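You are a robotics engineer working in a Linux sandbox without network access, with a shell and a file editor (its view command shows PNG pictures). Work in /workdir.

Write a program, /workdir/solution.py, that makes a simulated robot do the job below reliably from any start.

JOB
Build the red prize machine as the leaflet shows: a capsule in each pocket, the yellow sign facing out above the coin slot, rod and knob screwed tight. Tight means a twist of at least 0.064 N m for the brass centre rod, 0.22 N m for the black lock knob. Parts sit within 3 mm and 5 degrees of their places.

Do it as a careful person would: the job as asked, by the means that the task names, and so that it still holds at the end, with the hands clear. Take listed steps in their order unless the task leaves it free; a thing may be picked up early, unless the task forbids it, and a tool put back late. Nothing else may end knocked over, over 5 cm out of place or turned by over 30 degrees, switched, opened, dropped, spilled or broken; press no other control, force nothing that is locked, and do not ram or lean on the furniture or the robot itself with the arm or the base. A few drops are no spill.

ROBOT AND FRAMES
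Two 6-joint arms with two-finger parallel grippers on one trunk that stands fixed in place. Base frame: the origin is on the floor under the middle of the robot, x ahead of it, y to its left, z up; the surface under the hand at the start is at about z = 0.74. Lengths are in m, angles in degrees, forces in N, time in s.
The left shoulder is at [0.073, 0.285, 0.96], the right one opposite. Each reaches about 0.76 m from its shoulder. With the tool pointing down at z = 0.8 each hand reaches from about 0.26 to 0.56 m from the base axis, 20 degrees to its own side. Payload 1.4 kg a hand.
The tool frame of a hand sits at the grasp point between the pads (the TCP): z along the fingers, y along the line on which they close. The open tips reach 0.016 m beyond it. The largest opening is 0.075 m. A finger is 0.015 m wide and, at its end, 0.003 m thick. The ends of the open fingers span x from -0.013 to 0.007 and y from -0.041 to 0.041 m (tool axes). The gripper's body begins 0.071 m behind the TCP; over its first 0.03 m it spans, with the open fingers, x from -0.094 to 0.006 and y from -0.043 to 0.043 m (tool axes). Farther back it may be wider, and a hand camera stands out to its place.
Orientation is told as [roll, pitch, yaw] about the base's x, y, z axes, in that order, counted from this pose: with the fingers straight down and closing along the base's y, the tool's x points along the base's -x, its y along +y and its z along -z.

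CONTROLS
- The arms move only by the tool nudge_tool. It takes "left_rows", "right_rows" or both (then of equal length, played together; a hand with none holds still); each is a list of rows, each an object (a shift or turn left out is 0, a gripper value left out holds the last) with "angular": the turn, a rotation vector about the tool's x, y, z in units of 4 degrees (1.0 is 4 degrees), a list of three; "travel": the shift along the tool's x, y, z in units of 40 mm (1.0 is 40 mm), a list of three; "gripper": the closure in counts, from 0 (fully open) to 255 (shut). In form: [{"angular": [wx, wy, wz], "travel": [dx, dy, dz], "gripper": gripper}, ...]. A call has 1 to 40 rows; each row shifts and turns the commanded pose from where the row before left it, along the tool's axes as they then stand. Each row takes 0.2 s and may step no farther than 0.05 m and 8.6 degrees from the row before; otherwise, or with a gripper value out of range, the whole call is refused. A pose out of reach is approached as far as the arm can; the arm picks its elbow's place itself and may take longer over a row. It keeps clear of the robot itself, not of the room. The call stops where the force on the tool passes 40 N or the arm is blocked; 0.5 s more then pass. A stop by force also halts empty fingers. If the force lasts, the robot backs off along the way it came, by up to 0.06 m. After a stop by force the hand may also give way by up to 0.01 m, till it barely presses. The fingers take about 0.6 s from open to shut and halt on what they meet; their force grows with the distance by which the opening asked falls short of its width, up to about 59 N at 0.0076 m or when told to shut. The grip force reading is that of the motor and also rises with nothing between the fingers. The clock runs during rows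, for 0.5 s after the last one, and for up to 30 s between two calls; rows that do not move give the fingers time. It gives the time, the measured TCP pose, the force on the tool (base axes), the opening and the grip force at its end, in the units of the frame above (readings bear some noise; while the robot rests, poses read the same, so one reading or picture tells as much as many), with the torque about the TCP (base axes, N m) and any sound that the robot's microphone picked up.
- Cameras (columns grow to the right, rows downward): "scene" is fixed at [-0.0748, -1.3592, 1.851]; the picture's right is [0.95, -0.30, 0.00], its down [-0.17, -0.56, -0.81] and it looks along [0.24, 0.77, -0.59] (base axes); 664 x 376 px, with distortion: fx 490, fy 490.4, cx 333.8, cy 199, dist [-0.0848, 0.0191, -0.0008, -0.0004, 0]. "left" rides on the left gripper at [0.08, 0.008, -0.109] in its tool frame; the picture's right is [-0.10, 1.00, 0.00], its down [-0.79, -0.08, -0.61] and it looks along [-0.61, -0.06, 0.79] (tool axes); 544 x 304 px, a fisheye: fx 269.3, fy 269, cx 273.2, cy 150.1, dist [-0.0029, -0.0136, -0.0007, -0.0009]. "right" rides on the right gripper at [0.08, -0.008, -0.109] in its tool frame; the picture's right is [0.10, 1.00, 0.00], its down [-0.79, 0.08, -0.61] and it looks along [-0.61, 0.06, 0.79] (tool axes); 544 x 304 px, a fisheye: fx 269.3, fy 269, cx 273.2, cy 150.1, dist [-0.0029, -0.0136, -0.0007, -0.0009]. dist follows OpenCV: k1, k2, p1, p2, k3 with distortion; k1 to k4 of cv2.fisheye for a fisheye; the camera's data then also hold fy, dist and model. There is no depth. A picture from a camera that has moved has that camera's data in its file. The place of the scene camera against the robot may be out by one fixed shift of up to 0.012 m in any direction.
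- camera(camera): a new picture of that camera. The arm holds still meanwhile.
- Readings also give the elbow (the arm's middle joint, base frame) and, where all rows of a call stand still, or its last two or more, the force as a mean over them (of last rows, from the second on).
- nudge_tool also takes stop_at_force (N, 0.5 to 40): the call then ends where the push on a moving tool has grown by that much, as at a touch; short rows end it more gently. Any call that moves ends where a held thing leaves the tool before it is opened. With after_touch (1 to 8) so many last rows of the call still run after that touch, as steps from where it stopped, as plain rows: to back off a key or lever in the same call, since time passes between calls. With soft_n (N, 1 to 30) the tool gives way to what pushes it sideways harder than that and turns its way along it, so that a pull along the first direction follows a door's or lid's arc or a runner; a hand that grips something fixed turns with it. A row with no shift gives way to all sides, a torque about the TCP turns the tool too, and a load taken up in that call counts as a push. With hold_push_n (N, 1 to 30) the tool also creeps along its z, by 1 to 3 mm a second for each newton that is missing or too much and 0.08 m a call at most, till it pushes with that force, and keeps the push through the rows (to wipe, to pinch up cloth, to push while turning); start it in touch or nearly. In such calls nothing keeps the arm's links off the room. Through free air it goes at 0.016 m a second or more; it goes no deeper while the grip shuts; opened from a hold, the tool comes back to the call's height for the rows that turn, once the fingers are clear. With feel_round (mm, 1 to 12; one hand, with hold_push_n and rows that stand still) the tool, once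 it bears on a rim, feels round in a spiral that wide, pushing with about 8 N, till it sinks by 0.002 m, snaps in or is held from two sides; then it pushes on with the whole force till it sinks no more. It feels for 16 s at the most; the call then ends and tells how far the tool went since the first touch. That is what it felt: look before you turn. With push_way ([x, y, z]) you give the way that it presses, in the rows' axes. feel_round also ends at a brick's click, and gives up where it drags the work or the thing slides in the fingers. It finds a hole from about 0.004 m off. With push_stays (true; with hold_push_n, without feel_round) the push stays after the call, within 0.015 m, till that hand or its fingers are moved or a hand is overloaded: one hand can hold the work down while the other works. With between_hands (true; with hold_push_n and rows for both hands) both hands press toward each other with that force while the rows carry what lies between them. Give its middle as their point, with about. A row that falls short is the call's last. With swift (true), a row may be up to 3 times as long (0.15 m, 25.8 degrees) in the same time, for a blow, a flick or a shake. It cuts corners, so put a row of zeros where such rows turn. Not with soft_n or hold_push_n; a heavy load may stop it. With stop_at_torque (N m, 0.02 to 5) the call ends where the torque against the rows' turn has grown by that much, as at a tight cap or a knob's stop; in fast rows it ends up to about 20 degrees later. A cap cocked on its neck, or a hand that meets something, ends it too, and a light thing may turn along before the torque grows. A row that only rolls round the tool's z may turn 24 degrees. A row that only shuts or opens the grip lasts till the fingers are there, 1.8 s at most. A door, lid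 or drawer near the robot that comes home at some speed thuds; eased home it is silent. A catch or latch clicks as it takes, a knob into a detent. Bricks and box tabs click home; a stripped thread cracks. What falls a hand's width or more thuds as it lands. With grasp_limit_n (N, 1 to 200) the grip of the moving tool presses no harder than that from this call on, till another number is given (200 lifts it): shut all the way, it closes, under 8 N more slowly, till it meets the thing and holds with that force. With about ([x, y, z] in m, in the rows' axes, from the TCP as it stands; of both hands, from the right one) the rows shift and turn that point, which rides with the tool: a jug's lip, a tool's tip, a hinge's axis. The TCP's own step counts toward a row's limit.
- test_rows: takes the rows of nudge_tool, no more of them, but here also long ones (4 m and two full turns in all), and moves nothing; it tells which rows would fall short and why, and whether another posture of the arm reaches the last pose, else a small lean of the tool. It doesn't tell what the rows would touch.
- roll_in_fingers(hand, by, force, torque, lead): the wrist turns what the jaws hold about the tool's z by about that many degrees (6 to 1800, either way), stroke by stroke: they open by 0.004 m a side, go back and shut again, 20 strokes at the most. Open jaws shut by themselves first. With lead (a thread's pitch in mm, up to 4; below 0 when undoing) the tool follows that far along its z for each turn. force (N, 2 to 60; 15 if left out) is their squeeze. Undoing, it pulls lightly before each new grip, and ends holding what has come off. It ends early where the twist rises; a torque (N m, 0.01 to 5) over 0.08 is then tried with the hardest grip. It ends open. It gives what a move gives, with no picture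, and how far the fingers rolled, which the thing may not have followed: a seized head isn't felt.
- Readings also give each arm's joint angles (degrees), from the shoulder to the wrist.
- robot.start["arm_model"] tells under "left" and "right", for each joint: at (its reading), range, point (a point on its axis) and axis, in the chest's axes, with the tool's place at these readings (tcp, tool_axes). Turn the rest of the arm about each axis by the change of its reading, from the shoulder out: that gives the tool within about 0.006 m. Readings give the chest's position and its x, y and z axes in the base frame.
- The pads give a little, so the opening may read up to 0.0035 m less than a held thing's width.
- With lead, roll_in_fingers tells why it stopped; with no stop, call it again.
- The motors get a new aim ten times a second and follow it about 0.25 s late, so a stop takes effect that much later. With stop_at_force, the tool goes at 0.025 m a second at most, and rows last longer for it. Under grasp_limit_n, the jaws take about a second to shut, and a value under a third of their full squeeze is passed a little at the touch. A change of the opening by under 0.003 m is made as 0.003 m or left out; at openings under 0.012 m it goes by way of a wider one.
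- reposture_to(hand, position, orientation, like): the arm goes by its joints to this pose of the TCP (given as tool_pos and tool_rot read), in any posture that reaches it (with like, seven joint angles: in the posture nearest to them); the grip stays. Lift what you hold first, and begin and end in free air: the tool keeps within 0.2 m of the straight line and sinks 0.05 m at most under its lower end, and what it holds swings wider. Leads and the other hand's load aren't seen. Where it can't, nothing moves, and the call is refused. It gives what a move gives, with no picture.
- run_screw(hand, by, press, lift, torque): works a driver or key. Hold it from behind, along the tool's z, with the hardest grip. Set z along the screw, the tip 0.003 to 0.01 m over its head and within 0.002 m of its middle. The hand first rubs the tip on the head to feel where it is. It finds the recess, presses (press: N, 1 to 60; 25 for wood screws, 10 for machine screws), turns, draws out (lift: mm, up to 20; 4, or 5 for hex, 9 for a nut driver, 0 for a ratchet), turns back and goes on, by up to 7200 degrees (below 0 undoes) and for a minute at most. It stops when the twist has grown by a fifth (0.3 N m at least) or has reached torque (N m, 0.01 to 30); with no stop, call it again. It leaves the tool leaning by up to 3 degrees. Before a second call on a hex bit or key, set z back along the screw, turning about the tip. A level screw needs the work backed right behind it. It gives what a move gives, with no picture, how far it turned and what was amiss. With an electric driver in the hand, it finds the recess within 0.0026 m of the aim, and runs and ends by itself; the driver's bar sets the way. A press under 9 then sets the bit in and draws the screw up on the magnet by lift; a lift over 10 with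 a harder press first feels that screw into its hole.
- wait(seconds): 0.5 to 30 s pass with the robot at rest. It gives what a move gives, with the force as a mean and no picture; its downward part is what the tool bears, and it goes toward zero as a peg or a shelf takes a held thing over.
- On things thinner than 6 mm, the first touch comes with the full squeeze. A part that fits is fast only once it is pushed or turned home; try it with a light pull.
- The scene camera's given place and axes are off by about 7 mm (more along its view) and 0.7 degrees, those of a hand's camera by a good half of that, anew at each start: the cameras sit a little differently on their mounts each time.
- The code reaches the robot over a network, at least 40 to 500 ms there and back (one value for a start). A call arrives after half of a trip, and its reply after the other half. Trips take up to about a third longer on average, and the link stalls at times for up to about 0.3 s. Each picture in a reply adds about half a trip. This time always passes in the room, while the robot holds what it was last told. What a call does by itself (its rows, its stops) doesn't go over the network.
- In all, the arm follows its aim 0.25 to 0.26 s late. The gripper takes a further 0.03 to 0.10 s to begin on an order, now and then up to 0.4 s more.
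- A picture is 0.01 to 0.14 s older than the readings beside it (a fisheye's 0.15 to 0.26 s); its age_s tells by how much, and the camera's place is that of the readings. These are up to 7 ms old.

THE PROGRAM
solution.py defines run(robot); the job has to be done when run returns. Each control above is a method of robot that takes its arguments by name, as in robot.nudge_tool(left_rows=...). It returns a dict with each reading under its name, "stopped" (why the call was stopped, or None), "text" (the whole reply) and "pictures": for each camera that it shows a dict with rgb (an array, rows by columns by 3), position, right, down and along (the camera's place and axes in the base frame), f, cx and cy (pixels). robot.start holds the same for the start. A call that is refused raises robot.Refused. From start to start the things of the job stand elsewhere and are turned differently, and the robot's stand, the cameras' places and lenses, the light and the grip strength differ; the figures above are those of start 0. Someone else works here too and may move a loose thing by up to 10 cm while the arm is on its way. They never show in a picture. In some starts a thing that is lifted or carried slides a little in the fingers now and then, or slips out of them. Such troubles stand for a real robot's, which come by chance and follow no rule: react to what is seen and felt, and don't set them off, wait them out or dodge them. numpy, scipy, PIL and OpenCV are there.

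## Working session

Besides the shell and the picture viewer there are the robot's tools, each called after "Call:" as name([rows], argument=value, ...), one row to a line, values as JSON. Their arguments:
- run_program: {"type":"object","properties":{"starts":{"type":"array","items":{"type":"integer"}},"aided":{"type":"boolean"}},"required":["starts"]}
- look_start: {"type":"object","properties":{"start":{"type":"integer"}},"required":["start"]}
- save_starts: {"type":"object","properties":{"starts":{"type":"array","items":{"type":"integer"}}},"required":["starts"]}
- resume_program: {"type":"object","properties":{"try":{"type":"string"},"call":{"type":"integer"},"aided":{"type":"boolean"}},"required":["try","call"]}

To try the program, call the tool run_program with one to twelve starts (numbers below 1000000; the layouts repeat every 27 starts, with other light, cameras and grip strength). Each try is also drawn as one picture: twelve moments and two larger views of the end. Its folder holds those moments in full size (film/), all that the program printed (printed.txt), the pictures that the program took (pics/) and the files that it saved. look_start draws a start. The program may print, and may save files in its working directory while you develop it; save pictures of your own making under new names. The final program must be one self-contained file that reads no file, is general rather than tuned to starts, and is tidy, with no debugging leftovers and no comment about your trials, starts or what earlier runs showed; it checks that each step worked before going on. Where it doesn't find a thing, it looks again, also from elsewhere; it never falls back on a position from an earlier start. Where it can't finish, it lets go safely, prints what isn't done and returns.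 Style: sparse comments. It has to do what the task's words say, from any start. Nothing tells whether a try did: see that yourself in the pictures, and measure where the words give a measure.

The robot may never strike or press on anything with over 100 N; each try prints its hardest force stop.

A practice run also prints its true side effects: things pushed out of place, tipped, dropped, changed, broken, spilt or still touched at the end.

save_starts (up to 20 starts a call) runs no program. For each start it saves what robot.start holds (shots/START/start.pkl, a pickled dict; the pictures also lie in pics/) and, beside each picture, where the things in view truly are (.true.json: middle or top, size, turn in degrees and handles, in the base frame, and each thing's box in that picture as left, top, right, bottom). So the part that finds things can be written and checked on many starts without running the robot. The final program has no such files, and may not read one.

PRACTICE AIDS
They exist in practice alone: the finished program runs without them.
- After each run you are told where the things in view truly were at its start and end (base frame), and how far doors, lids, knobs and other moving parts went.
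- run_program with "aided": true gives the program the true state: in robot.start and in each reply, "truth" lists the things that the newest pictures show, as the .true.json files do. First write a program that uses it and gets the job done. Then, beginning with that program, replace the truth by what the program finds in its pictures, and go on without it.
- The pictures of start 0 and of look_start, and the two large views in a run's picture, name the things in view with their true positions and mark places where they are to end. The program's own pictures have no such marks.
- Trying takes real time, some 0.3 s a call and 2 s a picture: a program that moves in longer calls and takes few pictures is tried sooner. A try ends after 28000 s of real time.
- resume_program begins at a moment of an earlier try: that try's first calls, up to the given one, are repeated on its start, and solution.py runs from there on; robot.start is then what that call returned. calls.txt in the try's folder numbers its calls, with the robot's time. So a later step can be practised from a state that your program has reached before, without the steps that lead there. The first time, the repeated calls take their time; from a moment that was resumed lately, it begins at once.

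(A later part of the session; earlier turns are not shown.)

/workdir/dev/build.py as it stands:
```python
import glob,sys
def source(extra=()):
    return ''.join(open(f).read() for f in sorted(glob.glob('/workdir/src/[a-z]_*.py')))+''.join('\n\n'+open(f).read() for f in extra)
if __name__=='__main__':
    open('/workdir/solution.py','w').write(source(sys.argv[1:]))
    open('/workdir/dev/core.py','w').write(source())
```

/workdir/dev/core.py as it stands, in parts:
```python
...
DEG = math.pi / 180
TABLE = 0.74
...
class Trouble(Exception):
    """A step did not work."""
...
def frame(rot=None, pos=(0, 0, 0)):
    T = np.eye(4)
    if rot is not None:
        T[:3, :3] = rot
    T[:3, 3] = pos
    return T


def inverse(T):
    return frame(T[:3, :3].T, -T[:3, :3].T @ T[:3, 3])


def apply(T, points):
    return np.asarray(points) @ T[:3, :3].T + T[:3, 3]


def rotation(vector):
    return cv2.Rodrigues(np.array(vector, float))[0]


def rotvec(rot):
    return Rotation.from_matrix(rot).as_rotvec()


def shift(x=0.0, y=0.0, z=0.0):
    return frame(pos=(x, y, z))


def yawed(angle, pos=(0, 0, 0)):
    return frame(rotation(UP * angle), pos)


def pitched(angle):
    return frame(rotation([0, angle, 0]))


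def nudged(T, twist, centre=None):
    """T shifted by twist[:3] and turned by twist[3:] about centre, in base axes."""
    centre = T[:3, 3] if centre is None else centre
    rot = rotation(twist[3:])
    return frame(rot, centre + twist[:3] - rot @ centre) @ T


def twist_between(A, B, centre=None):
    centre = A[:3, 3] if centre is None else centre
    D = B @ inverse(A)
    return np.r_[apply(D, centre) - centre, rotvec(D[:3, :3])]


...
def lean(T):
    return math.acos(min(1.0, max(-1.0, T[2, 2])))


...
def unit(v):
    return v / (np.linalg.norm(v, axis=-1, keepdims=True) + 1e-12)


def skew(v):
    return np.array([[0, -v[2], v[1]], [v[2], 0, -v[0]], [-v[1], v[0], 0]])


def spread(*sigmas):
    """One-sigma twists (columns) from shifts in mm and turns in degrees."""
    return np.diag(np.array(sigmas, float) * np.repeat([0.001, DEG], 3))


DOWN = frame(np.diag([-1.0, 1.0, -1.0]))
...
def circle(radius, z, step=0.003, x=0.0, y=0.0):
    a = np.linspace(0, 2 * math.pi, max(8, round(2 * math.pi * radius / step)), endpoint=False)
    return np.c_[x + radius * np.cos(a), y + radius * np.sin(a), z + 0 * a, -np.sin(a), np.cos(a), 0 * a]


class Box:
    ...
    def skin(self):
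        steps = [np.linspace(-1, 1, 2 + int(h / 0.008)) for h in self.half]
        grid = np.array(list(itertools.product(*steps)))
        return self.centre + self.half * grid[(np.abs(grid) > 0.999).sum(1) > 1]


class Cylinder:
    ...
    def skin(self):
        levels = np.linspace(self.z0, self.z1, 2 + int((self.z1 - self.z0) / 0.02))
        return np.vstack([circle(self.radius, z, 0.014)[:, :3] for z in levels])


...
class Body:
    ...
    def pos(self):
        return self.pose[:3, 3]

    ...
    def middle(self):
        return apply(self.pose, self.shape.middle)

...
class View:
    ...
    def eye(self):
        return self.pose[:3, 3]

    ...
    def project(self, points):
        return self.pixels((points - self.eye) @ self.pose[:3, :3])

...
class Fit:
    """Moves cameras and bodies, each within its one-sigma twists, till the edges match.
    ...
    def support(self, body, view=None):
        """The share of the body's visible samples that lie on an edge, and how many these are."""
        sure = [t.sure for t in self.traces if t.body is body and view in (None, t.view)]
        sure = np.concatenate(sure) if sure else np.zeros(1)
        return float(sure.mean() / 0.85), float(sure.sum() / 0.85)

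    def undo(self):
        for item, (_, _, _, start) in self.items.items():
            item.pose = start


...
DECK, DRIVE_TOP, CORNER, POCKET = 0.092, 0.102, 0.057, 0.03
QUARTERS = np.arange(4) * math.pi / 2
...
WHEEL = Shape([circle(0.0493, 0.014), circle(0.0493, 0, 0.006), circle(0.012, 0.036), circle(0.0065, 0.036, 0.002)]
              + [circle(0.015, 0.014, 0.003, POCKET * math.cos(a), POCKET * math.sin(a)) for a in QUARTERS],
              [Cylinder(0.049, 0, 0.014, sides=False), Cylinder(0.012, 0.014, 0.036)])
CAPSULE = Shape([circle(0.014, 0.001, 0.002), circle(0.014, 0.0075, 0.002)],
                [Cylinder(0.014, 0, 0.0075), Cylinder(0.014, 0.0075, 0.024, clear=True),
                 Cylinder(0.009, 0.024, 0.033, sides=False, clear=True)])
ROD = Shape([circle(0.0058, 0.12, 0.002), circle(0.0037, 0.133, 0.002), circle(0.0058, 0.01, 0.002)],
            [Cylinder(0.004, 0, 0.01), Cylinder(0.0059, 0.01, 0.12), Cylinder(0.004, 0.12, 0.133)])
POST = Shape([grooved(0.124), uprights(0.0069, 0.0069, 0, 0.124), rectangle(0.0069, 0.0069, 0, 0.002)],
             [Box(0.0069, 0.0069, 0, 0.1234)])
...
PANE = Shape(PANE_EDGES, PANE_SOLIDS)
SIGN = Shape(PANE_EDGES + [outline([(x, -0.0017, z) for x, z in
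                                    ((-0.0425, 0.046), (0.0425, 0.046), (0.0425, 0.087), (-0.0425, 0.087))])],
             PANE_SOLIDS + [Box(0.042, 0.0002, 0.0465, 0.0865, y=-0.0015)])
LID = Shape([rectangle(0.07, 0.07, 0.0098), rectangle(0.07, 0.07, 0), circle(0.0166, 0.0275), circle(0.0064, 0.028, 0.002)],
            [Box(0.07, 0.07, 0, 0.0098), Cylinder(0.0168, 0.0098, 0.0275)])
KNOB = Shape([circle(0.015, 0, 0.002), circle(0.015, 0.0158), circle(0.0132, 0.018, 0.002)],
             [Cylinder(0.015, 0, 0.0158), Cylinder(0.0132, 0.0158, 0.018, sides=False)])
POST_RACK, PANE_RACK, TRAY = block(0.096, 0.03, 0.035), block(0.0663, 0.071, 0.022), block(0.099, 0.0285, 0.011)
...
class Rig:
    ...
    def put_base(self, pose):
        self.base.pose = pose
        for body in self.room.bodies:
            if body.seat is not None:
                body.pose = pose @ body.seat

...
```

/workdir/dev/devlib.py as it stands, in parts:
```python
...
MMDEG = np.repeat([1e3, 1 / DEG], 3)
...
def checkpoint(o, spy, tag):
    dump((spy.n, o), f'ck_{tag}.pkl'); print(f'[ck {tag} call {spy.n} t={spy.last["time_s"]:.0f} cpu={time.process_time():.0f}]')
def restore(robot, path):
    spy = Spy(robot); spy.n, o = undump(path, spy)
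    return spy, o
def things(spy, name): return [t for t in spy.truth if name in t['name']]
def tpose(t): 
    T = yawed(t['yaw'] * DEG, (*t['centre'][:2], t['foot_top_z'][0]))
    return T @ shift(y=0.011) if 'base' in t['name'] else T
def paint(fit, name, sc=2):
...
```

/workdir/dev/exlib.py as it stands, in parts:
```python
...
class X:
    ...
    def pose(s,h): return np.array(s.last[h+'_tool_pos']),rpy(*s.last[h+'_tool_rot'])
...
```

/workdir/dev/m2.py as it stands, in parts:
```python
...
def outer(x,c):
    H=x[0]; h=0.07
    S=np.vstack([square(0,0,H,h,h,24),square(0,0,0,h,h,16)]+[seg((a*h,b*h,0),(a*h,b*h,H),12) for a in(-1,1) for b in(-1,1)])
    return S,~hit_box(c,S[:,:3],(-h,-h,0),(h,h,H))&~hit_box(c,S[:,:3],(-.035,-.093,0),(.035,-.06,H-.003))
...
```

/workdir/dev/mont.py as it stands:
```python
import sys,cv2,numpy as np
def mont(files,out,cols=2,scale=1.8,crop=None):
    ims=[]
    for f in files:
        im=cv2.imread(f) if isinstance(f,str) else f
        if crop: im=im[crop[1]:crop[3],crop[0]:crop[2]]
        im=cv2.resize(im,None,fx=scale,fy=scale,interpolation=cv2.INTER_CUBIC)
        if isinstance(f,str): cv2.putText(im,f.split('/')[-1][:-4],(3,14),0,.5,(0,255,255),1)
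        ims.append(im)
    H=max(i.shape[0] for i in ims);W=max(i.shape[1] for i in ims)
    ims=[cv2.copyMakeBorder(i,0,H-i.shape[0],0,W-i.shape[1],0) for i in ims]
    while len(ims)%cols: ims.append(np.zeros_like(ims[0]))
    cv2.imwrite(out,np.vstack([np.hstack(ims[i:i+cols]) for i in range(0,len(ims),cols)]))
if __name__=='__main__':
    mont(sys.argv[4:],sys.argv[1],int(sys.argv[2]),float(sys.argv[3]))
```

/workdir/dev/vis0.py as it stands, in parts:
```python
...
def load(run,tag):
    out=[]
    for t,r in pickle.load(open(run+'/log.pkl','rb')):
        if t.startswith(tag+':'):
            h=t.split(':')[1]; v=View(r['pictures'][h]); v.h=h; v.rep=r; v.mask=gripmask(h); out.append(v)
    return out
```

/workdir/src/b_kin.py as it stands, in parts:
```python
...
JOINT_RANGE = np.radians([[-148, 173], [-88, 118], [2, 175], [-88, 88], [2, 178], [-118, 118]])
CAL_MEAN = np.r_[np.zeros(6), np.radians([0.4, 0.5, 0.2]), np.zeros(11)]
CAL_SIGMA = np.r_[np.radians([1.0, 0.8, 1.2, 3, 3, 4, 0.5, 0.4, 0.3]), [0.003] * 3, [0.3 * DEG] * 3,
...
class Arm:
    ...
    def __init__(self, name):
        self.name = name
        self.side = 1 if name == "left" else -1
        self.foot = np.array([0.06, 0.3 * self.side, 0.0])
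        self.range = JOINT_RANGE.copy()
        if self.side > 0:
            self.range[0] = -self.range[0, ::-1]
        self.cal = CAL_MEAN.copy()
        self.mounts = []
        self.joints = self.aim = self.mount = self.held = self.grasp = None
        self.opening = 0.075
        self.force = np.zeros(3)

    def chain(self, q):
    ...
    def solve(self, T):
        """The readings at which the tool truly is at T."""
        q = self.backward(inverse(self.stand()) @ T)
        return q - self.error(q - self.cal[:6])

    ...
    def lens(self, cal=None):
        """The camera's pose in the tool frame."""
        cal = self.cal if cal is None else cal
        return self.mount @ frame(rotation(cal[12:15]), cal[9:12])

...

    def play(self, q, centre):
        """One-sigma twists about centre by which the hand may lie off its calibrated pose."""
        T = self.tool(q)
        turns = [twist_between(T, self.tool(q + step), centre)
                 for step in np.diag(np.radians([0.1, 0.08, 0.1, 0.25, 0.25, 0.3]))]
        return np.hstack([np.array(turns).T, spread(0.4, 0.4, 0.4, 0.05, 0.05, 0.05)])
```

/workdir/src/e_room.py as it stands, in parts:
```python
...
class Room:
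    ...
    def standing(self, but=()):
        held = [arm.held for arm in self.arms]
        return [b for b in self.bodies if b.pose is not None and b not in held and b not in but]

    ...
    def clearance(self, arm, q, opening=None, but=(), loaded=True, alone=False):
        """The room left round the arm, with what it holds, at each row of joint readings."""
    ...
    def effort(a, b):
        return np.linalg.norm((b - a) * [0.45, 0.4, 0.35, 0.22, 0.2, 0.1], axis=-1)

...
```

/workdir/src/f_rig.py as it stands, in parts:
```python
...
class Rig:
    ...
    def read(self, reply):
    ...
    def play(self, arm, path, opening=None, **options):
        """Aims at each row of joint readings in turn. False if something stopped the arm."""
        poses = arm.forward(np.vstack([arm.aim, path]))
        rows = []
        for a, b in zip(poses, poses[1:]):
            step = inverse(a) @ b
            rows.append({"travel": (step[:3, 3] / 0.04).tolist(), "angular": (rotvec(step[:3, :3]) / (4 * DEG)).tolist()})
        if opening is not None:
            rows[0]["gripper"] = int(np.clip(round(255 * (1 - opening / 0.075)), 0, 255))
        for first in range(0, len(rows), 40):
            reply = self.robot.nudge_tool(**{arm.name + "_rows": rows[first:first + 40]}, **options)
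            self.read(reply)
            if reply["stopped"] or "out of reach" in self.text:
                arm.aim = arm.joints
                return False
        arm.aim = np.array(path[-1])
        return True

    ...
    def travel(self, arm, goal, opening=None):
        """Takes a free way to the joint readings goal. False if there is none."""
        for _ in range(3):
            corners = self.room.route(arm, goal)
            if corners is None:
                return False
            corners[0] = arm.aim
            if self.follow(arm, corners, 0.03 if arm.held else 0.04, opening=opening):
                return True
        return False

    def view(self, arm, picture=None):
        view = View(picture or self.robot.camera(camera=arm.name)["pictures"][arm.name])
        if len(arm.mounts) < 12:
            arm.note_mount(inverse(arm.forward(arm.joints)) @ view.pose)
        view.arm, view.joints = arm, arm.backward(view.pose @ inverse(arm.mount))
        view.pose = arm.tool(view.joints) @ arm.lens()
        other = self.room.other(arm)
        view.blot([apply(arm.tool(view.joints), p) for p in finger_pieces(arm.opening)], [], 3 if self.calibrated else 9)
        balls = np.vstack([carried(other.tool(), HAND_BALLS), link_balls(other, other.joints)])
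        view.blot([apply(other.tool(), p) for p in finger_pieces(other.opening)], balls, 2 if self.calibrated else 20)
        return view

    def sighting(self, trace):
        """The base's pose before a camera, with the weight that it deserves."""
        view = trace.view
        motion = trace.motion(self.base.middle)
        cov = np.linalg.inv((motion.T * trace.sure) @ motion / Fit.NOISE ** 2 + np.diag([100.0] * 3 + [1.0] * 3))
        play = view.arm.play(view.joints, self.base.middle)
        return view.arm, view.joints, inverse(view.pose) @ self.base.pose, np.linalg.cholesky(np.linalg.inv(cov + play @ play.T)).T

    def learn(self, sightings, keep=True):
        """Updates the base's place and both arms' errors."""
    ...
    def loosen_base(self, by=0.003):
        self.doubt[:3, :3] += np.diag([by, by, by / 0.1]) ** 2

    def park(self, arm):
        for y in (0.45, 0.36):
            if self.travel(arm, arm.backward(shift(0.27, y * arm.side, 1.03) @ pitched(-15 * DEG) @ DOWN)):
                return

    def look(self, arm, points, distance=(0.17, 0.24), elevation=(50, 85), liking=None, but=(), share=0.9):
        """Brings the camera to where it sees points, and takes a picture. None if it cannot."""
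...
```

```bash
cd /workdir; export OPENBLAS_NUM_THREADS=1; head -1 runs/008_start0/printed.txt; python3 - <<'E'
s=open('src/b_kin.py').read()
s=s.replace('''        self.force = np.zeros(3)
''','''        self.force, self.lag = np.zeros(3), np.zeros(6)
''')
s=s.replace('''CAL_MEAN =''','''STIFFNESS = np.array([80.0, 80.0, 80.0, 10.0, 10.0, 10.0])
STICKING = np.radians([0.2, 0.5, -0.6, 0.35, 0.3, 0.3])
CAL_MEAN =''',1)
s=s.replace('''    def play(self, q, centre):
        """One-sigma twists about centre by which the hand may lie off its calibrated pose."""
        T = self.tool(q)
        turns = [twist_between(T, self.tool(q + step), centre)
                 for step in np.diag(np.radians([0.1, 0.08, 0.1, 0.25, 0.25, 0.3]))]
        return np.hstack([np.array(turns).T, spread(0.4, 0.4, 0.4, 0.05, 0.05, 0.05)])''','''    def jacobian(self, q, centre):
        """The tool's twist about centre for a radian of each joint (columns)."""
        T = self.tool(q + 1e-5 * np.eye(7, 6))
        rates = (T[:6] @ inverse(T[6]) - np.eye(4)) / 1e-5
        return np.vstack([(rates @ np.r_[centre, 1])[:, :3].T, rates[:, 2, 1], rates[:, 0, 2], rates[:, 1, 0]])

    def play(self, q, centre):
        """One-sigma twists about centre by which the hand may lie off its calibrated pose."""
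        turns = self.jacobian(q, centre) * np.radians([0.1, 0.08, 0.1, 0.25, 0.25, 0.3])
        return np.hstack([turns, spread(0.4, 0.4, 0.4, 0.05, 0.05, 0.05)])

    def strain(self, q, centre, force, torque=(0, 0, 0)):
        """How far beyond q the joints must aim for the tool to exert this at centre."""
        return self.jacobian(q, centre).T @ np.r_[force, torque] / STIFFNESS

    def exerted(self, centre):
        """The force and torque that the tool exerts at centre, from how the joints trail their aim."""
        return np.linalg.solve(self.jacobian(self.joints, centre).T, STIFFNESS * (self.aim - self.lag - self.joints))''')
open('src/b_kin.py','w').write(s)
s=open('src/f_rig.py').read()
s=s.replace('''            rows.append({"travel": (step[:3, 3] / 0.04).tolist(), "angular": (rotvec(step[:3, :3]) / (4 * DEG)).tolist()})
''','''            travel, turn = step[:3, 3] / 0.04, rotvec(step[:3, :3]) / (4 * DEG)
            parts = 1 + int(max(np.linalg.norm(travel) / 1.2, np.linalg.norm(turn) / 2.1))
            rows += [{"travel": (rotation(-turn * 4 * DEG * i / parts) @ travel / parts).tolist(),
                      "angular": (turn / parts).tolist()} for i in range(parts)]
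''')
s=s.replace('''            corners[0] = arm.aim
''','''            corners = np.vstack([arm.aim, corners[1:] + arm.lag])
''')
s=s.replace('''    def view(self, arm, picture=None):''','''    def slide(self, arm, start, end, step=0.01, shake=0.0, **options):
        """Moves the tool straight from one pose to another; shaking frees the joints from sticking."""
        twist = twist_between(start, end)
        count = 1 + int(max(np.linalg.norm(twist[:3]), 0.15 * np.linalg.norm(twist[3:])) / step)
        path = arm.solve(np.array([nudged(start, twist * (i + 1) / count) for i in range(count)]))
        if arm.margin(path).min() < 0:
            raise Trouble(f"the {arm.name} arm does not reach")
        wobble = shake * (-1.0) ** (np.arange(count) // 2)
        return self.play(arm, np.vstack([path + np.outer(wobble, STICKING), path[-1]]) + arm.lag, **options)

    def settle(self, arm, pose, point=None, within=0.0007):
        """Brings the tool to pose with fading wobbles, which leave each joint in the middle of its play."""
        goal = arm.solve(pose)
        if arm.margin(goal) < 0:
            raise Trouble(f"the {arm.name} arm does not reach")
        wobble = np.repeat(np.linspace(1.4, 0, 10) * (-1) ** np.arange(10), 2)
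        for _ in range(4):
            self.play(arm, goal + arm.lag + np.outer(np.r_[0, wobble], STICKING))
            miss = twist_between(arm.tool(), pose, point)
            if np.linalg.norm(miss * [1, 1, 0.5, 0.05, 0.05, 0.06]) < within:
                return
            arm.lag = np.clip(arm.lag + 0.7 * (goal - arm.joints), -2 * DEG, 2 * DEG)

    def fingers(self, arm, opening, force=None):
        self.play(arm, [arm.aim] * 2, opening, **({} if force is None else {"grasp_limit_n": force}))

    def view(self, arm, picture=None):''')
s+='''
    def track(self, views):
        """Follows the base in these pictures. False if it is not where it was."""
        free = {view: view.arm.play(view.joints, view.eye) for view in views}
        before = self.base.pose
        fit = Fit(views, [self.base], {**free, self.base: spread(2, 2, 0, 0, 0, 1)}, self.room.bodies)
        good = [t for t in fit.traces if fit.support(self.base, t.view)[0] > 0.6 and t.sure.sum() > 50]
        if good:
            sightings = [self.sighting(trace) for trace in good]
            if np.abs(twist_between(before, self.base.pose) * [1, 1, 0, 0, 0, 0.1]).max() > 0.0015:
                self.loosen_base()
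            else:
                self.base.pose = before
            self.learn(sightings)
        else:
            fit.undo()
        for view in views:
            view.pose = view.arm.tool(view.joints) @ view.arm.lens()
        return bool(good)
'''
open('src/f_rig.py','w').write(s)
s=open('src/e_room.py').read()
s=s.replace("[b for b in self.bodies if b.pose is not None and b not in held and b not in but]","[b for b in self.bodies if b not in held and b not in but]")
open('src/e_room.py','w').write(s)
E
cat > src/h_work.py <<'E'


# ---------------------------------------------------------------- handling

def grips(heights, tilts, turns, sideways=(0,)):
    """Tool poses in a part's frame, with their costs; heights and sideways map values to costs."""
    poses, costs = [], []
    for (z, z_cost), tilt, turn, x in itertools.product(heights.items(), tilts, turns, sideways):
        lowest = 0.016 * math.cos(tilt * DEG) + 0.007 * abs(math.sin(tilt * DEG))
        poses.append(yawed(turn * DEG, (0, 0, z + lowest)) @ shift(x) @ pitched(-tilt * DEG) @ DOWN)
        costs.append(z_cost + (abs(tilt - 8) / 30) ** 2 + abs(x) * 30)
    return np.array(poses), np.array(costs)


class Kind:
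    """How one kind of part is taken (by its fingertips' height), carried and put in."""

    def __init__(self, holds, width, gape, force, draw, entry, loose, slack=0.002):
        self.holds, self.costs = holds
        self.width, self.gape, self.force = width, gape, force
        self.draw, self.entry, self.loose, self.slack = draw, entry, loose, slack


ROUND, SQUARE, TILTS = range(0, 360, 15), range(0, 360, 90), range(-10, 71, 10)
KINDS = {
    WHEEL: Kind(grips({0.017: 0}, TILTS, ROUND), 0.024, 0.045, 40, 0.03, 0.01, spread(4, 4, 0, 0, 0, 4)),
    CAPSULE: Kind(grips({0.012: 0}, TILTS, ROUND), 0.028, 0.042, 14, 0.03, 0.011, spread(3, 3, 0, 0, 0, 0)),
    ROD: Kind(grips({0.085: 0}, TILTS, ROUND), 0.012, 0.028, 40, 0.045, 0.036, spread(3, 3, 0, 1, 1, 0)),
    POST: Kind(grips({0.062: 0, 0.085: 0.4}, TILTS, SQUARE), 0.014, 0.028, 50, 0.045, 0.024, spread(3, 3, 0, 1, 1, 2)),
    PANE: Kind(grips({0.07: 0, 0.08: 0.3}, range(-40, 71, 10), (0, 180), (0, -0.015)), 0.003, 0.018, 60, 0.035, 0.1, spread(3, 3, 0, 2, 0.3, 1.5)),
    LID: Kind(grips({0.0125: 0}, TILTS, ROUND), 0.034, 0.055, 60, 0.03, 0.04, spread(4, 4, 0, 0, 0, 3)),
    KNOB: Kind(grips({0.003: 0}, TILTS, ROUND), 0.03, 0.05, 40, 0.03, 0.012, spread(4, 4, 0, 0, 0, 0)),
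}
KINDS[SIGN] = KINDS[PANE]


class Worker(Rig):
    """Takes parts and puts them in their seats."""

    def refine(self, views, free, fixed=()):
        """Fits the free bodies, and the cameras within their play."""
        cameras = {view: view.arm.play(view.joints, view.eye) for view in views}
        return Fit(views, list(free) + list(fixed), {**cameras, **free}, self.room.bodies)

    def locate(self, arm, part):
        """Takes a close look at a part on the table."""
        top = part.shape.skin[part.shape.skin[:, 2] > part.shape.skin[:, 2].max() - 0.01]
        view = self.look(arm, apply(part.pose, top), (0.16, 0.3), (45, 80), but=[part],
                         liking=lambda q, cameras: -6 * np.linalg.norm(cameras[:, :3, 3] - part.middle, axis=1))
        if view is None:
            raise Trouble(f"no view of the {part.name}")
        fit = self.refine([view], {part: self.own_axes(part, KINDS[part.shape].loose)})
        return fit

    @staticmethod
    def own_axes(part, twists, pivot=(0, 0, 0)):
        """Twists given in a part's axes about pivot, as twists in base axes about its middle."""
        shifts, turns = part.pose[:3, :3] @ twists[:3], part.pose[:3, :3] @ twists[3:]
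        return np.vstack([shifts - skew(part.middle - apply(part.pose, pivot)) @ turns, turns])

    def choose(self, part, seats, arms=None):
        """The arm, hold and seat that suit best, or None."""
        kind = KINDS[part.shape]
        options = []
        for arm in arms or self.arms:
            taking = np.array([arm.solve(shift(z=z) @ part.pose @ kind.holds) for z in (0, kind.draw, self.rise(part))])
            for seat in seats:
                putting = np.array([arm.solve(shift(z=z) @ self.base.pose @ seat @ kind.holds)
                                    for z in (0, kind.entry / 2, kind.entry + 0.012)])
                margin = np.minimum(arm.margin(taking).min(0), arm.margin(putting).min(0))
                cost = kind.costs + 8 / np.maximum(margin, 1) + 0.3 * self.room.effort(taking[0], putting[0])
                options += [(cost[i], arm, i, seat, np.vstack([taking[:, i], putting[:, i]])) for i in np.flatnonzero(margin > 3)]
        best = None
        for cost, arm, i, seat, q in sorted(options, key=lambda option: option[0])[:400]:
            if best and cost > best[0]:
                break
            room = self.room.clearance(arm, q, kind.gape, [part], loaded=False, alone=True)
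            cost += 0.004 / max(room[[1, 2, 4, 5]].min(), 1e-4)
            if room.min() > kind.slack - 0.0008 and (best is None or cost < best[0]):
                best = cost, arm, kind.holds[i], seat
        return best and best[1:]

    @staticmethod
    def rise(part):
        """How far above its hold the hand comes in."""
        return part.shape.skin[:, 2].max() - KINDS[part.shape].holds[:, 2, 3].min() + 0.025

    def go(self, arm, pose, opening=None):
        goal = arm.solve(pose)
        if self.room.clearance(arm, goal)[0] < min(0.02, self.room.clearance(arm, goal, alone=True)[0]):
            self.park(self.room.other(arm))
        if not self.travel(arm, goal, opening):
            self.park(self.room.other(arm))
            if not self.travel(arm, goal, opening):
                raise Trouble(f"no way for the {arm.name} arm")

    def take(self, arm, part, hold):
        kind = KINDS[part.shape]
        above = shift(z=self.rise(part))
        self.go(arm, above @ part.pose @ hold, kind.gape)
        self.settle(arm, above @ part.pose @ hold, within=0.0015)
        fit = self.refine([self.view(arm)], {part: self.own_axes(part, 0.4 * kind.loose)})
        print(' take', fit.support(part), fit.state[-6:])
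        self.slide(arm, above @ part.pose @ hold, shift(z=0.002) @ part.pose @ hold, 0.008)
        self.settle(arm, part.pose @ hold, within=0.0012)
        self.fingers(arm, 0, kind.force)
        print(' width', arm.opening, twist_between(part.pose @ hold, arm.tool()) * MMDEG)
        if abs(arm.opening - kind.width + 0.001) > 0.003:
            raise Trouble(f"the fingers missed the {part.name}")
        grasp = inverse(arm.tool()) @ part.pose
        planned = inverse(hold)
        grasp[1, 3] -= (grasp @ np.r_[hold[:3, 3], 1])[1]
        arm.held, arm.grasp = part, grasp
        self.slide(arm, part.pose @ hold, shift(z=kind.draw) @ part.pose @ hold, 0.006)

    def watch(self, arm, points):
        """The other hand looks at points from the side."""
        watcher = self.room.other(arm)
        own = unit(((arm.tool() @ arm.lens())[:3, 3] - points.mean(0)) * [1, 1, 0])

        def crosswise(q, cameras):
            rays = cameras[:, :3, 3] - points.mean(0)
            return -0.6 * np.abs(unit(rays * [1, 1, 0]) @ own) - 6 * np.linalg.norm(rays, axis=1)

        if watcher.opening < 0.07:
            self.fingers(watcher, 0.075)
        return self.look(watcher, points, (0.16, 0.32), (25, 60), crosswise, share=0.7)

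    def measure(self, arm, views, doubt=1.0, anchors=None):
        """Finds how the held part lies against the machine."""
        part = arm.held
        self.track(views)
        part.pose = arm.tool() @ arm.grasp
        tool = arm.tool()
        shifts, turns = np.split(doubt * spread(1.5, 0.6, 1.5, 0.8, 2, 1), 2)
        shifts, turns = tool[:3, :3] @ shifts, tool[:3, :3] @ turns
        twists = np.vstack([shifts - skew(part.middle - tool[:3, 3]) @ turns, turns])
        fit = self.refine(views, {part: twists, **(anchors or {})}, [self.base])
        arm.grasp = inverse(tool) @ part.pose
        return fit
E
cat > dev/x3.py <<'E'
def populate(rig, spy, truth):
    G = rig.base.pose @ inverse(tpose([t for t in truth if 'base' in t['name']][0]))
    names = {'wheel': WHEEL, 'capsule': CAPSULE, 'rod': ROD, 'post': POST, 'sign': SIGN, 'plain': PANE, 'lid': LID}
    P = {k: [Body(k, s, G @ tpose(t)) for t in truth if k in t['name']] for k, s in names.items()}
    mid = lambda L: frame(L[0].pose[:3, :3], np.r_[np.mean([b.pos[:2] for b in L], 0), TABLE])
    P['prack'] = [Body('prack', POST_RACK, mid(P['post'] + P['rod']))]; P['grack'] = [Body('grack', PANE_RACK, mid(P['sign'] + P['plain']))]; P['tray'] = [Body('tray', TRAY, mid(P['capsule']))]
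    P['knob'] = [Body('knob', KNOB, shift(.531, -.381, .74))]
    for L in P.values(): rig.room.bodies += L
    rig.P = P; rig.room.floor = TABLE
def T0truth(n):
    import json
    return json.load(open(f'/workdir/shots/{n}/pics/000_scene.true.json'))['things']
def run(robot):
    spy, rig = restore(robot, '/workdir/runs/007_start0/ck_cal.pkl'); rig.__class__ = Worker
    for a in rig.arms: a.lag = np.zeros(6)
    populate(rig, spy, T0truth(0))
    part = rig.P['wheel'][0]; kind = KINDS[WHEEL]
    seats = [yawed(a + math.pi / 4, (0, 0, DECK)) for a in QUARTERS]
    arm, hold, seat = rig.choose(part, seats); print(arm.name, lean(hold @ DOWN) / DEG, time.process_time())
    fit = rig.locate(arm, part); print(fit.support(part), fit.state); paint(fit, 'w0.png')
    arm, hold, seat = rig.choose(part, seats, [arm])
    rig.take(arm, part, hold)
    # show the underside
    up = shift(z=0.08) @ rig.base.pose @ seat @ hold
    target = rig.base.pose @ seat
    hover = shift(z=kind.entry + 0.006) @ target
    rig.go(arm, hover @ inverse(arm.grasp))
    rig.settle(arm, hover @ inverse(arm.grasp))
    other = rig.room.other(arm)
    v = rig.watch(arm, apply(hover, circle(0.045, 0.015, 0.03)[:, :3]))
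    for k in range(3):
        fit = rig.measure(arm, [rig.view(arm), v if k == 0 else rig.view(other)]); paint(fit, f'w{k+1}.png')
        hover = shift(z=kind.entry + 0.004) @ rig.base.pose @ seat
        print('hover', fit.support(part), fit.support(rig.base), twist_between(hover, part.pose) * MMDEG, things(spy, 'wheel'))
        rig.settle(arm, hover @ inverse(arm.grasp), hover[:3, 3])
    checkpoint(rig, spy, 'wheelhover')
    T = hover
    for k in range(6):
        T1 = shift(z=-0.004) @ T; rig.slide(arm, T @ inverse(arm.grasp), T1 @ inverse(arm.grasp), 0.001, shake=0.8); T = T1
        print('down', twist_between(rig.base.pose @ seat, part.pose) * MMDEG, arm.exerted(arm.tool()[:3, 3]), arm.force, spy.last[arm.name + '_moment'])
    fit = rig.measure(arm, [rig.view(arm), rig.view(other)]); paint(fit, 'w5.png'); print(twist_between(rig.base.pose @ seat, part.pose) * MMDEG, things(spy, 'wheel'))
    rig.settle(arm, arm.tool(), within=1)
    arm.held = None; rig.fingers(arm, kind.gape); rig.slide(arm, arm.tool(), shift(z=0.05) @ arm.tool())
    rig.view(arm); print(things(spy, 'wheel'))
    checkpoint(rig, spy, 'wheel')
E
python3 dev/build.py dev/devlib.py dev/x3.py
```

```text
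c [-0.02  0.04 -0.    0.09 -0.1   0.03 -0.4  -0.1  -0.31] [0.03 0.12 0.19 0.17 0.04 0.08 0.28 0.28 0.62]
```

Call:
resume_program(try="007_start0", call=40, aided=true)

```text
start 0: the program ran to its end; ended at 208 s after 41 calls; force stops 0; side effects: none; picture: runs/009_start0/film.png
truly, at the start (base frame, m): prize machine base middle [0.36, -0.057, 0.791], turned -20.0 degrees; pocket wheel middle [0.53, 0.053, 0.758], turned -73.0 degrees; yellow capsule middle [0.265, 0.257, 0.76], turned -61.0 degrees; yellow capsule middle [0.288, 0.216, 0.76], turned -61.0 degrees; yellow capsule middle [0.311, 0.175, 0.76], turned -61.0 degrees; yellow capsule middle [0.334, 0.134, 0.76], turned -61.0 degrees; corner post middle [0.311, -0.196, 0.807], turned -90.0 degrees; corner post middle [0.311, -0.232, 0.807], turned -90.0 degrees; corner post middle [0.311, -0.268, 0.807], turned -90.0 degrees; corner post middle [0.311, -0.304, 0.807], turned -90.0 degrees; sign pane middle [0.523, -0.191, 0.795], turned -118.0 degrees; plain pane middle [0.554, -0.207, 0.795], turned -118.0 degrees; plain pane middle [0.586, -0.224, 0.795], turned -118.0 degrees; plain pane middle [0.618, -0.241, 0.795], turned -118.0 degrees; prize machine lid middle [0.503, 0.358, 0.754], turned -21.0 degrees; brass centre rod middle [0.311, -0.34, 0.811], turned -90.0 degrees
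truly, at the end (base frame, m): prize machine base middle [0.36, -0.057, 0.791], turned -20.0 degrees; pocket wheel middle [0.369, -0.057, 0.858], turned -65.0 degrees; yellow capsule middle [0.265, 0.257, 0.76], turned -61.0 degrees; yellow capsule middle [0.288, 0.216, 0.76], turned -61.0 degrees; yellow capsule middle [0.311, 0.175, 0.76], turned -61.0 degrees; yellow capsule middle [0.334, 0.134, 0.76], turned -61.0 degrees; corner post middle [0.311, -0.196, 0.807], turned -90.0 degrees; corner post middle [0.311, -0.232, 0.807], turned -90.0 degrees; corner post middle [0.311, -0.268, 0.807], turned -90.0 degrees; corner post middle [0.311, -0.304, 0.807], turned -90.0 degrees; sign pane middle [0.523, -0.191, 0.795], turned -118.0 degrees; plain pane middle [0.554, -0.207, 0.795], turned -118.0 degrees; plain pane middle [0.586, -0.224, 0.795], turned -118.0 degrees; plain pane middle [0.618, -0.241, 0.795], turned -118.0 degrees; prize machine lid middle [0.503, 0.358, 0.754], turned -21.0 degrees; brass centre rod middle [0.311, -0.34, 0.811], turned -90.0 degrees
left 19.999999999999993 0.653383465
(0.8995522336681026, 234.78313298737478) [ 0.48 -0.14  1.53  0.77 -0.43  0.03  0.72  0.46 -0.18]
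 take (0.8642189994601133, 234.2033488536907) [ 0.36  0.   -0.09 -1.24 -0.73  0.03]
 width 0.0227 [ 1.75 -0.47  2.53 -0.05 -0.15 -0.05]
hover (0.8777965367385391, 409.05318612015924) (0.8744888748010169, 199.38346345463188) [ 0.39 -0.45  1.61 -0.38 -0.1  -0.23] [{'name': 'pocket wheel', 'centre': [0.364, -0.047, 0.866], 'size': [0.098, 0.098, 0.036], 'yaw': -65.0, 'tilt': 0, 'foot_top_z': [0.848, 0.884]}]
hover (0.8750714002581388, 406.90820112003456) (0.8572608121343351, 205.74259491224043) [-0.28  0.27 -0.06 -0.1   0.12 -0.04] [{'name': 'pocket wheel', 'centre': [0.363, -0.046, 0.864], 'size': [0.098, 0.098, 0.036], 'yaw': -65.0, 'tilt': 0, 'foot_top_z': [0.846, 0.883]}]
hover (0.8794107927444528, 410.6848402116595) (0.8549071125508984, 203.46789278711378) [-0.19 -0.21 -0.02  0.09  0.14 -0.03] [{'name': 'pocket wheel', 'centre': [0.363, -0.047, 0.864], 'size': [0.098, 0.098, 0.036], 'yaw': -65.0, 'tilt': 1, 'foot_top_z': [0.846, 0.883]}]
[ck wheelhover call 69 t=189 cpu=2]
down [-0.4   0.23 11.61  0.15  0.01 -0.1 ] [-1.77  2.42 -1.52 -0.66 -0.54 -0.07] [-0.8 -0.2 -0.6] [-0.02, 0.01, -0.02]
down [ 0.48  0.3   9.59  0.06  0.05 -0.13] [-4.83  5.4  -3.39 -1.46 -1.39 -0.14] [ 2.  -0.5  2.6] [-0.03, 0.01, -0.03]
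down [ 0.48 -0.61  9.1  -0.09 -0.11 -0.16] [-5.89  7.16 -5.23 -1.96 -1.77 -0.22] [0.1 1.  4.4] [0.0, 0.11, -0.04]
down [ 0.18 -0.92  9.15 -0.41 -0.43 -0.12] [-1.14  1.9  -4.85 -0.7  -0.6  -0.09] [-0.2  0.4  6.2] [0.03, 0.16, -0.02]
down [ 0.68 -0.6   8.88 -0.56 -0.59 -0.15] [-0.48  0.78 -5.96 -0.51 -0.5  -0.06] [0.2 0.5 5.8] [0.05, 0.15, 0.01]
down [ 0.1  -1.25  8.5  -0.62 -0.77 -0.35] [ 0.16  0.76 -7.27 -0.57 -0.45 -0.07] [-1.   2.6  6.7] [0.01, 0.15, -0.02]
[ 0.92 -0.86  9.74 -0.57 -0.63 -0.49] [{'name': 'pocket wheel', 'centre': [0.364, -0.047, 0.86], 'size': [0.098, 0.098, 0.036], 'yaw': -65.0, 'tilt': 1, 'foot_top_z': [0.841, 0.879]}]
[{'name': 'pocket wheel', 'centre': [0.369, -0.057, 0.858], 'size': [0.098, 0.098, 0.036], 'yaw': -65.0, 'tilt': 10, 'foot_top_z': [0.832, 0.885]}]
[ck wheel call 81 t=208 cpu=2]
```

```bash
cd /workdir; cat > dev/x4.py <<'E'
def run(robot):
    spy, rig = restore(robot, '/workdir/runs/009_start0/ck_wheelhover.pkl')
    arm = rig.left; other = rig.right; part = arm.held; kind = KINDS[WHEEL]
    rig.park(other)
    T0 = arm.tool(); T = shift(z=0.1) @ T0; rig.slide(arm, T0, T)
    q = arm.joints.copy(); q[4] += 0; best = None
    for a in (50, -50):
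        T2 = nudged(T, np.r_[0, 0, 0.03, -a * DEG, 0, 0])
        if (T2[:3, 2] @ [0, -1, 0]) > 0.5: best = T2
    rig.go(arm, best)
    rig.room.exposed = lambda *a: 1
    n = -part.pose[:3, 2]
    for k in range(2):
        v = rig.look(other, part.pos[None] + 0.0, (0.2, 0.3), (-20, 40), liking=lambda q, c: 5 * unit(c[:, :3, 3] - part.pos) @ n)
        if v: cv2.imwrite(f'u{k}.png', v.rgb[:, :, ::-1]); print(v.project(part.pos)); break
    rig.park(other); rig.go(arm, T)
    # stiffness
    rng = np.random.default_rng(0); A = []; B = []
    for k in range(24):
        rig.play(arm, [arm.solve(T) + rng.normal(0, 1.2 * DEG, 6)])
        w = -np.r_[arm.force, spy.last['left_moment']]
        A.append(arm.aim - arm.joints); B.append(arm.jacobian(arm.joints, arm.tool()[:3, 3]).T @ w)
    A = np.array(A); B = np.array(B)
    for j in range(6): print(j, np.polyfit(A[:, j], B[:, j], 1), np.corrcoef(A[:, j], B[:, j])[0, 1], A[:, j].std() / DEG, B[:, j].std())
    seat = min([yawed(a, (0, 0, DECK)) for a in QUARTERS], key=lambda s: -arm.margin(arm.solve(rig.base.pose @ s @ inverse(arm.grasp))))
    hover = shift(z=kind.entry + 0.004) @ rig.base.pose @ seat
    rig.go(arm, hover @ inverse(arm.grasp)); rig.settle(arm, hover @ inverse(arm.grasp), hover[:3, 3])
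    v = rig.watch(arm, apply(hover, circle(0.045, 0.015, 0.03)[:, :3]))
    fit = rig.measure(arm, [rig.view(arm), v]); hover = shift(z=kind.entry + 0.004) @ rig.base.pose @ seat
    print('hover', fit.support(part), fit.support(rig.base), twist_between(hover, part.pose) * MMDEG, things(spy, 'wheel'))
    rig.settle(arm, hover @ inverse(arm.grasp), hover[:3, 3])
    T = hover
    for k in range(6):
        T1 = shift(z=-0.004) @ T; rig.slide(arm, T @ inverse(arm.grasp), T1 @ inverse(arm.grasp), 0.001, shake=0.8); T = T1
        print('down', twist_between(rig.base.pose @ seat, part.pose) * MMDEG, (arm.aim - arm.lag - arm.joints) / DEG, arm.force, spy.last[arm.name + '_moment'])
    fit = rig.measure(arm, [rig.view(arm), rig.view(other)]); paint(fit, 'w5.png'); print(twist_between(rig.base.pose @ seat, part.pose) * MMDEG, things(spy, 'wheel'))
    rig.play(arm, [arm.joints + arm.lag])
    arm.held = None; rig.fingers(arm, kind.gape); rig.slide(arm, arm.tool(), shift(z=0.05) @ arm.tool())
    rig.view(arm); print(things(spy, 'wheel')); part.seat = seat; rig.put_base(rig.base.pose)
    checkpoint(rig, spy, 'wheel')
E
python3 dev/build.py dev/devlib.py dev/x4.py
```

```text
(no output)
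```

Call:
resume_program(try="009_start0", call=69, aided=true)

```text
start 0: the program crashed; ended at 279 s after 53 calls; force stops 0; side effects: none; picture: runs/010_start0/film.png
truly, at the start (base frame, m): prize machine base middle [0.36, -0.057, 0.791], turned -20.0 degrees; pocket wheel middle [0.53, 0.053, 0.758], turned -73.0 degrees; yellow capsule middle [0.265, 0.257, 0.76], turned -61.0 degrees; yellow capsule middle [0.288, 0.216, 0.76], turned -61.0 degrees; yellow capsule middle [0.311, 0.175, 0.76], turned -61.0 degrees; yellow capsule middle [0.334, 0.134, 0.76], turned -61.0 degrees; corner post middle [0.311, -0.196, 0.807], turned -90.0 degrees; corner post middle [0.311, -0.232, 0.807], turned -90.0 degrees; corner post middle [0.311, -0.268, 0.807], turned -90.0 degrees; corner post middle [0.311, -0.304, 0.807], turned -90.0 degrees; sign pane middle [0.523, -0.191, 0.795], turned -118.0 degrees; plain pane middle [0.554, -0.207, 0.795], turned -118.0 degrees; plain pane middle [0.586, -0.224, 0.795], turned -118.0 degrees; plain pane middle [0.618, -0.241, 0.795], turned -118.0 degrees; prize machine lid middle [0.503, 0.358, 0.754], turned -21.0 degrees; brass centre rod middle [0.311, -0.34, 0.811], turned -90.0 degrees
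truly, at the end (base frame, m): prize machine base middle [0.36, -0.057, 0.791], turned -20.0 degrees; pocket wheel middle [0.363, -0.046, 0.85], turned -109.0 degrees; yellow capsule middle [0.265, 0.257, 0.76], turned -61.0 degrees; yellow capsule middle [0.288, 0.216, 0.76], turned -61.0 degrees; yellow capsule middle [0.311, 0.175, 0.76], turned -61.0 degrees; yellow capsule middle [0.334, 0.134, 0.76], turned -61.0 degrees; corner post middle [0.311, -0.196, 0.807], turned -90.0 degrees; corner post middle [0.311, -0.232, 0.807], turned -90.0 degrees; corner post middle [0.311, -0.268, 0.807], turned -90.0 degrees; corner post middle [0.311, -0.304, 0.807], turned -90.0 degrees; sign pane middle [0.523, -0.191, 0.795], turned -118.0 degrees; plain pane middle [0.554, -0.207, 0.795], turned -118.0 degrees; plain pane middle [0.586, -0.224, 0.795], turned -118.0 degrees; plain pane middle [0.618, -0.241, 0.795], turned -118.0 degrees; prize machine lid middle [0.503, 0.358, 0.754], turned -21.0 degrees; brass centre rod middle [0.311, -0.34, 0.811], turned -90.0 degrees
272095 0.14326800286328584 0.19198495783229222
1 [ 0.6  -0.44] 0.009481724431351484 0.47866228936106253 0.524625444297022
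2 [10.23 -0.46] 0.14634792280809397 0.6722657859218009 0.8198342703220198
3 [15.57  0.05] 0.22430053538080966 0.5631591595615848 0.6822107295530054
4 [ 1.63 -0.  ] 0.10088588124886137 0.23903580136516328 0.06758294458445045
5 [6.74 0.02] 0.42347764693290213 0.22474024508230728 0.0624189643049822
hover (0.9065175145218797, 407.9328815348458) (0.874467493160079, 234.35728816690118) [ 0.33  0.2  -0.23  0.27 -0.23 -0.05] [{'name': 'pocket wheel', 'centre': [0.363, -0.046, 0.864], 'size': [0.098, 0.098, 0.036], 'yaw': -110.0, 'tilt': 1, 'foot_top_z': [0.845, 0.883]}]
down [ 0.31  0.38 12.02  0.06 -0.03 -0.06] [-0.04  0.07  0.35 -0.46  0.03 -0.11] [ 0.  -0.4 -0.5] [-0.01, -0.03, 0.01]
down [ 0.92 -0.51  9.73 -0.08 -0.2  -0.02] [ 0.    0.16  0.58 -0.55  0.08 -0.05] [ 0.  -0.8 -1.2] [-0.01, -0.05, -0.01]
down [-0.57 -1.02  6.03 -0.08 -0.2  -0.12] [ 0.18  0.33  0.35 -0.49  0.11  0.02] [-0.9  1.9 -1.1] [-0.02, -0.01, 0.0]
down [-0.28 -0.79  1.7  -0.2  -0.16 -0.16] [ 0.08  0.39  0.17 -0.31 -0.05 -0.07] [-0.7  0.6 -1.7] [-0.04, -0.01, -0.04]
down [ 0.32 -0.56  0.33 -0.34 -0.33 -0.03] [ 0.02  0.73  0.19 -0.44  0.01 -0.01] [ 0.8 -0.9  0.9] [0.01, 0.1, 0.01]
down [-0.53 -0.9  -0.19 -0.39 -0.25  0.04] [ 0.09  1.    0.55 -1.08 -0.04  0.15] [0.1 0.4 0.7] [0.02, 0.05, 0.0]
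[ 0.19 -0.23 -0.07 -0.34 -0.27  0.24] [{'name': 'pocket wheel', 'centre': [0.363, -0.046, 0.85], 'size': [0.098, 0.098, 0.036], 'yaw': -109.0, 'tilt': 0, 'foot_top_z': [0.832, 0.869]}]
[{'name': 'pocket wheel', 'centre': [0.363, -0.046, 0.85], 'size': [0.098, 0.098, 0.036], 'yaw': -109.0, 'tilt': 0, 'foot_top_z': [0.832, 0.868]}]
Traceback (most recent call last):
  File "solution.py", line 1273, in run
    checkpoint(rig, spy, 'wheel')
    ~~~~~~~~~~^^^^^^^^^^^^^^^^^^^
  File "solution.py", line 1215, in checkpoint
    dump((spy.n, o), f'ck_{tag}.pkl'); print(f'[ck {tag} call {spy.n} t={spy.last["time_s"]:.0f} cpu={time.process_time():.0f}]')
    ~~~~^^^^^^^^^^^^^^^^^^^^^^^^^^^^^
  File "solution.py", line 1210, in dump
    with open(name, 'wb') as f: P_(f).dump(o)
                                ~~~~~~~~~~^^^
AttributeError: Can't get local object 'run.<locals>.<lambda>'
```

```bash
cd /workdir; head -8 runs/010_start0/printed.txt | cut -c1-200; ls runs/010_start0; python3 -c "
import sys;sys.path.insert(0,'dev')
from mont import mont
import glob
mont(glob.glob('runs/010_start0/u*.png')+['runs/010_start0/w5.png'],'/tmp/a.png',1,.8)"
```

```text
[274.47  83.06]
0 [-3.52 -0.02] -0.045899267208272095 0.14326800286328584 0.19198495783229222
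1 [ 0.6  -0.44] 0.009481724431351484 0.47866228936106253 0.524625444297022
2 [10.23 -0.46] 0.14634792280809397 0.6722657859218009 0.8198342703220198
3 [15.57  0.05] 0.22430053538080966 0.5631591595615848 0.6822107295530054
4 [ 1.63 -0.  ] 0.10088588124886137 0.23903580136516328 0.06758294458445045
5 [6.74 0.02] 0.42347764693290213 0.22474024508230728 0.0624189643049822
hover (0.9065175145218797, 407.9328815348458) (0.874467493160079, 234.35728816690118) [ 0.33  0.2  -0.23  0.27 -0.23 -0.05] [{'name': 'pocket wheel', 'centre': [0.363, -0.046, 0.864], 'size': [0.098, 
calls.txt
ck_wheel.pkl
film
film.png
pics
printed.txt
solution.py
u0.png
w5.png
```

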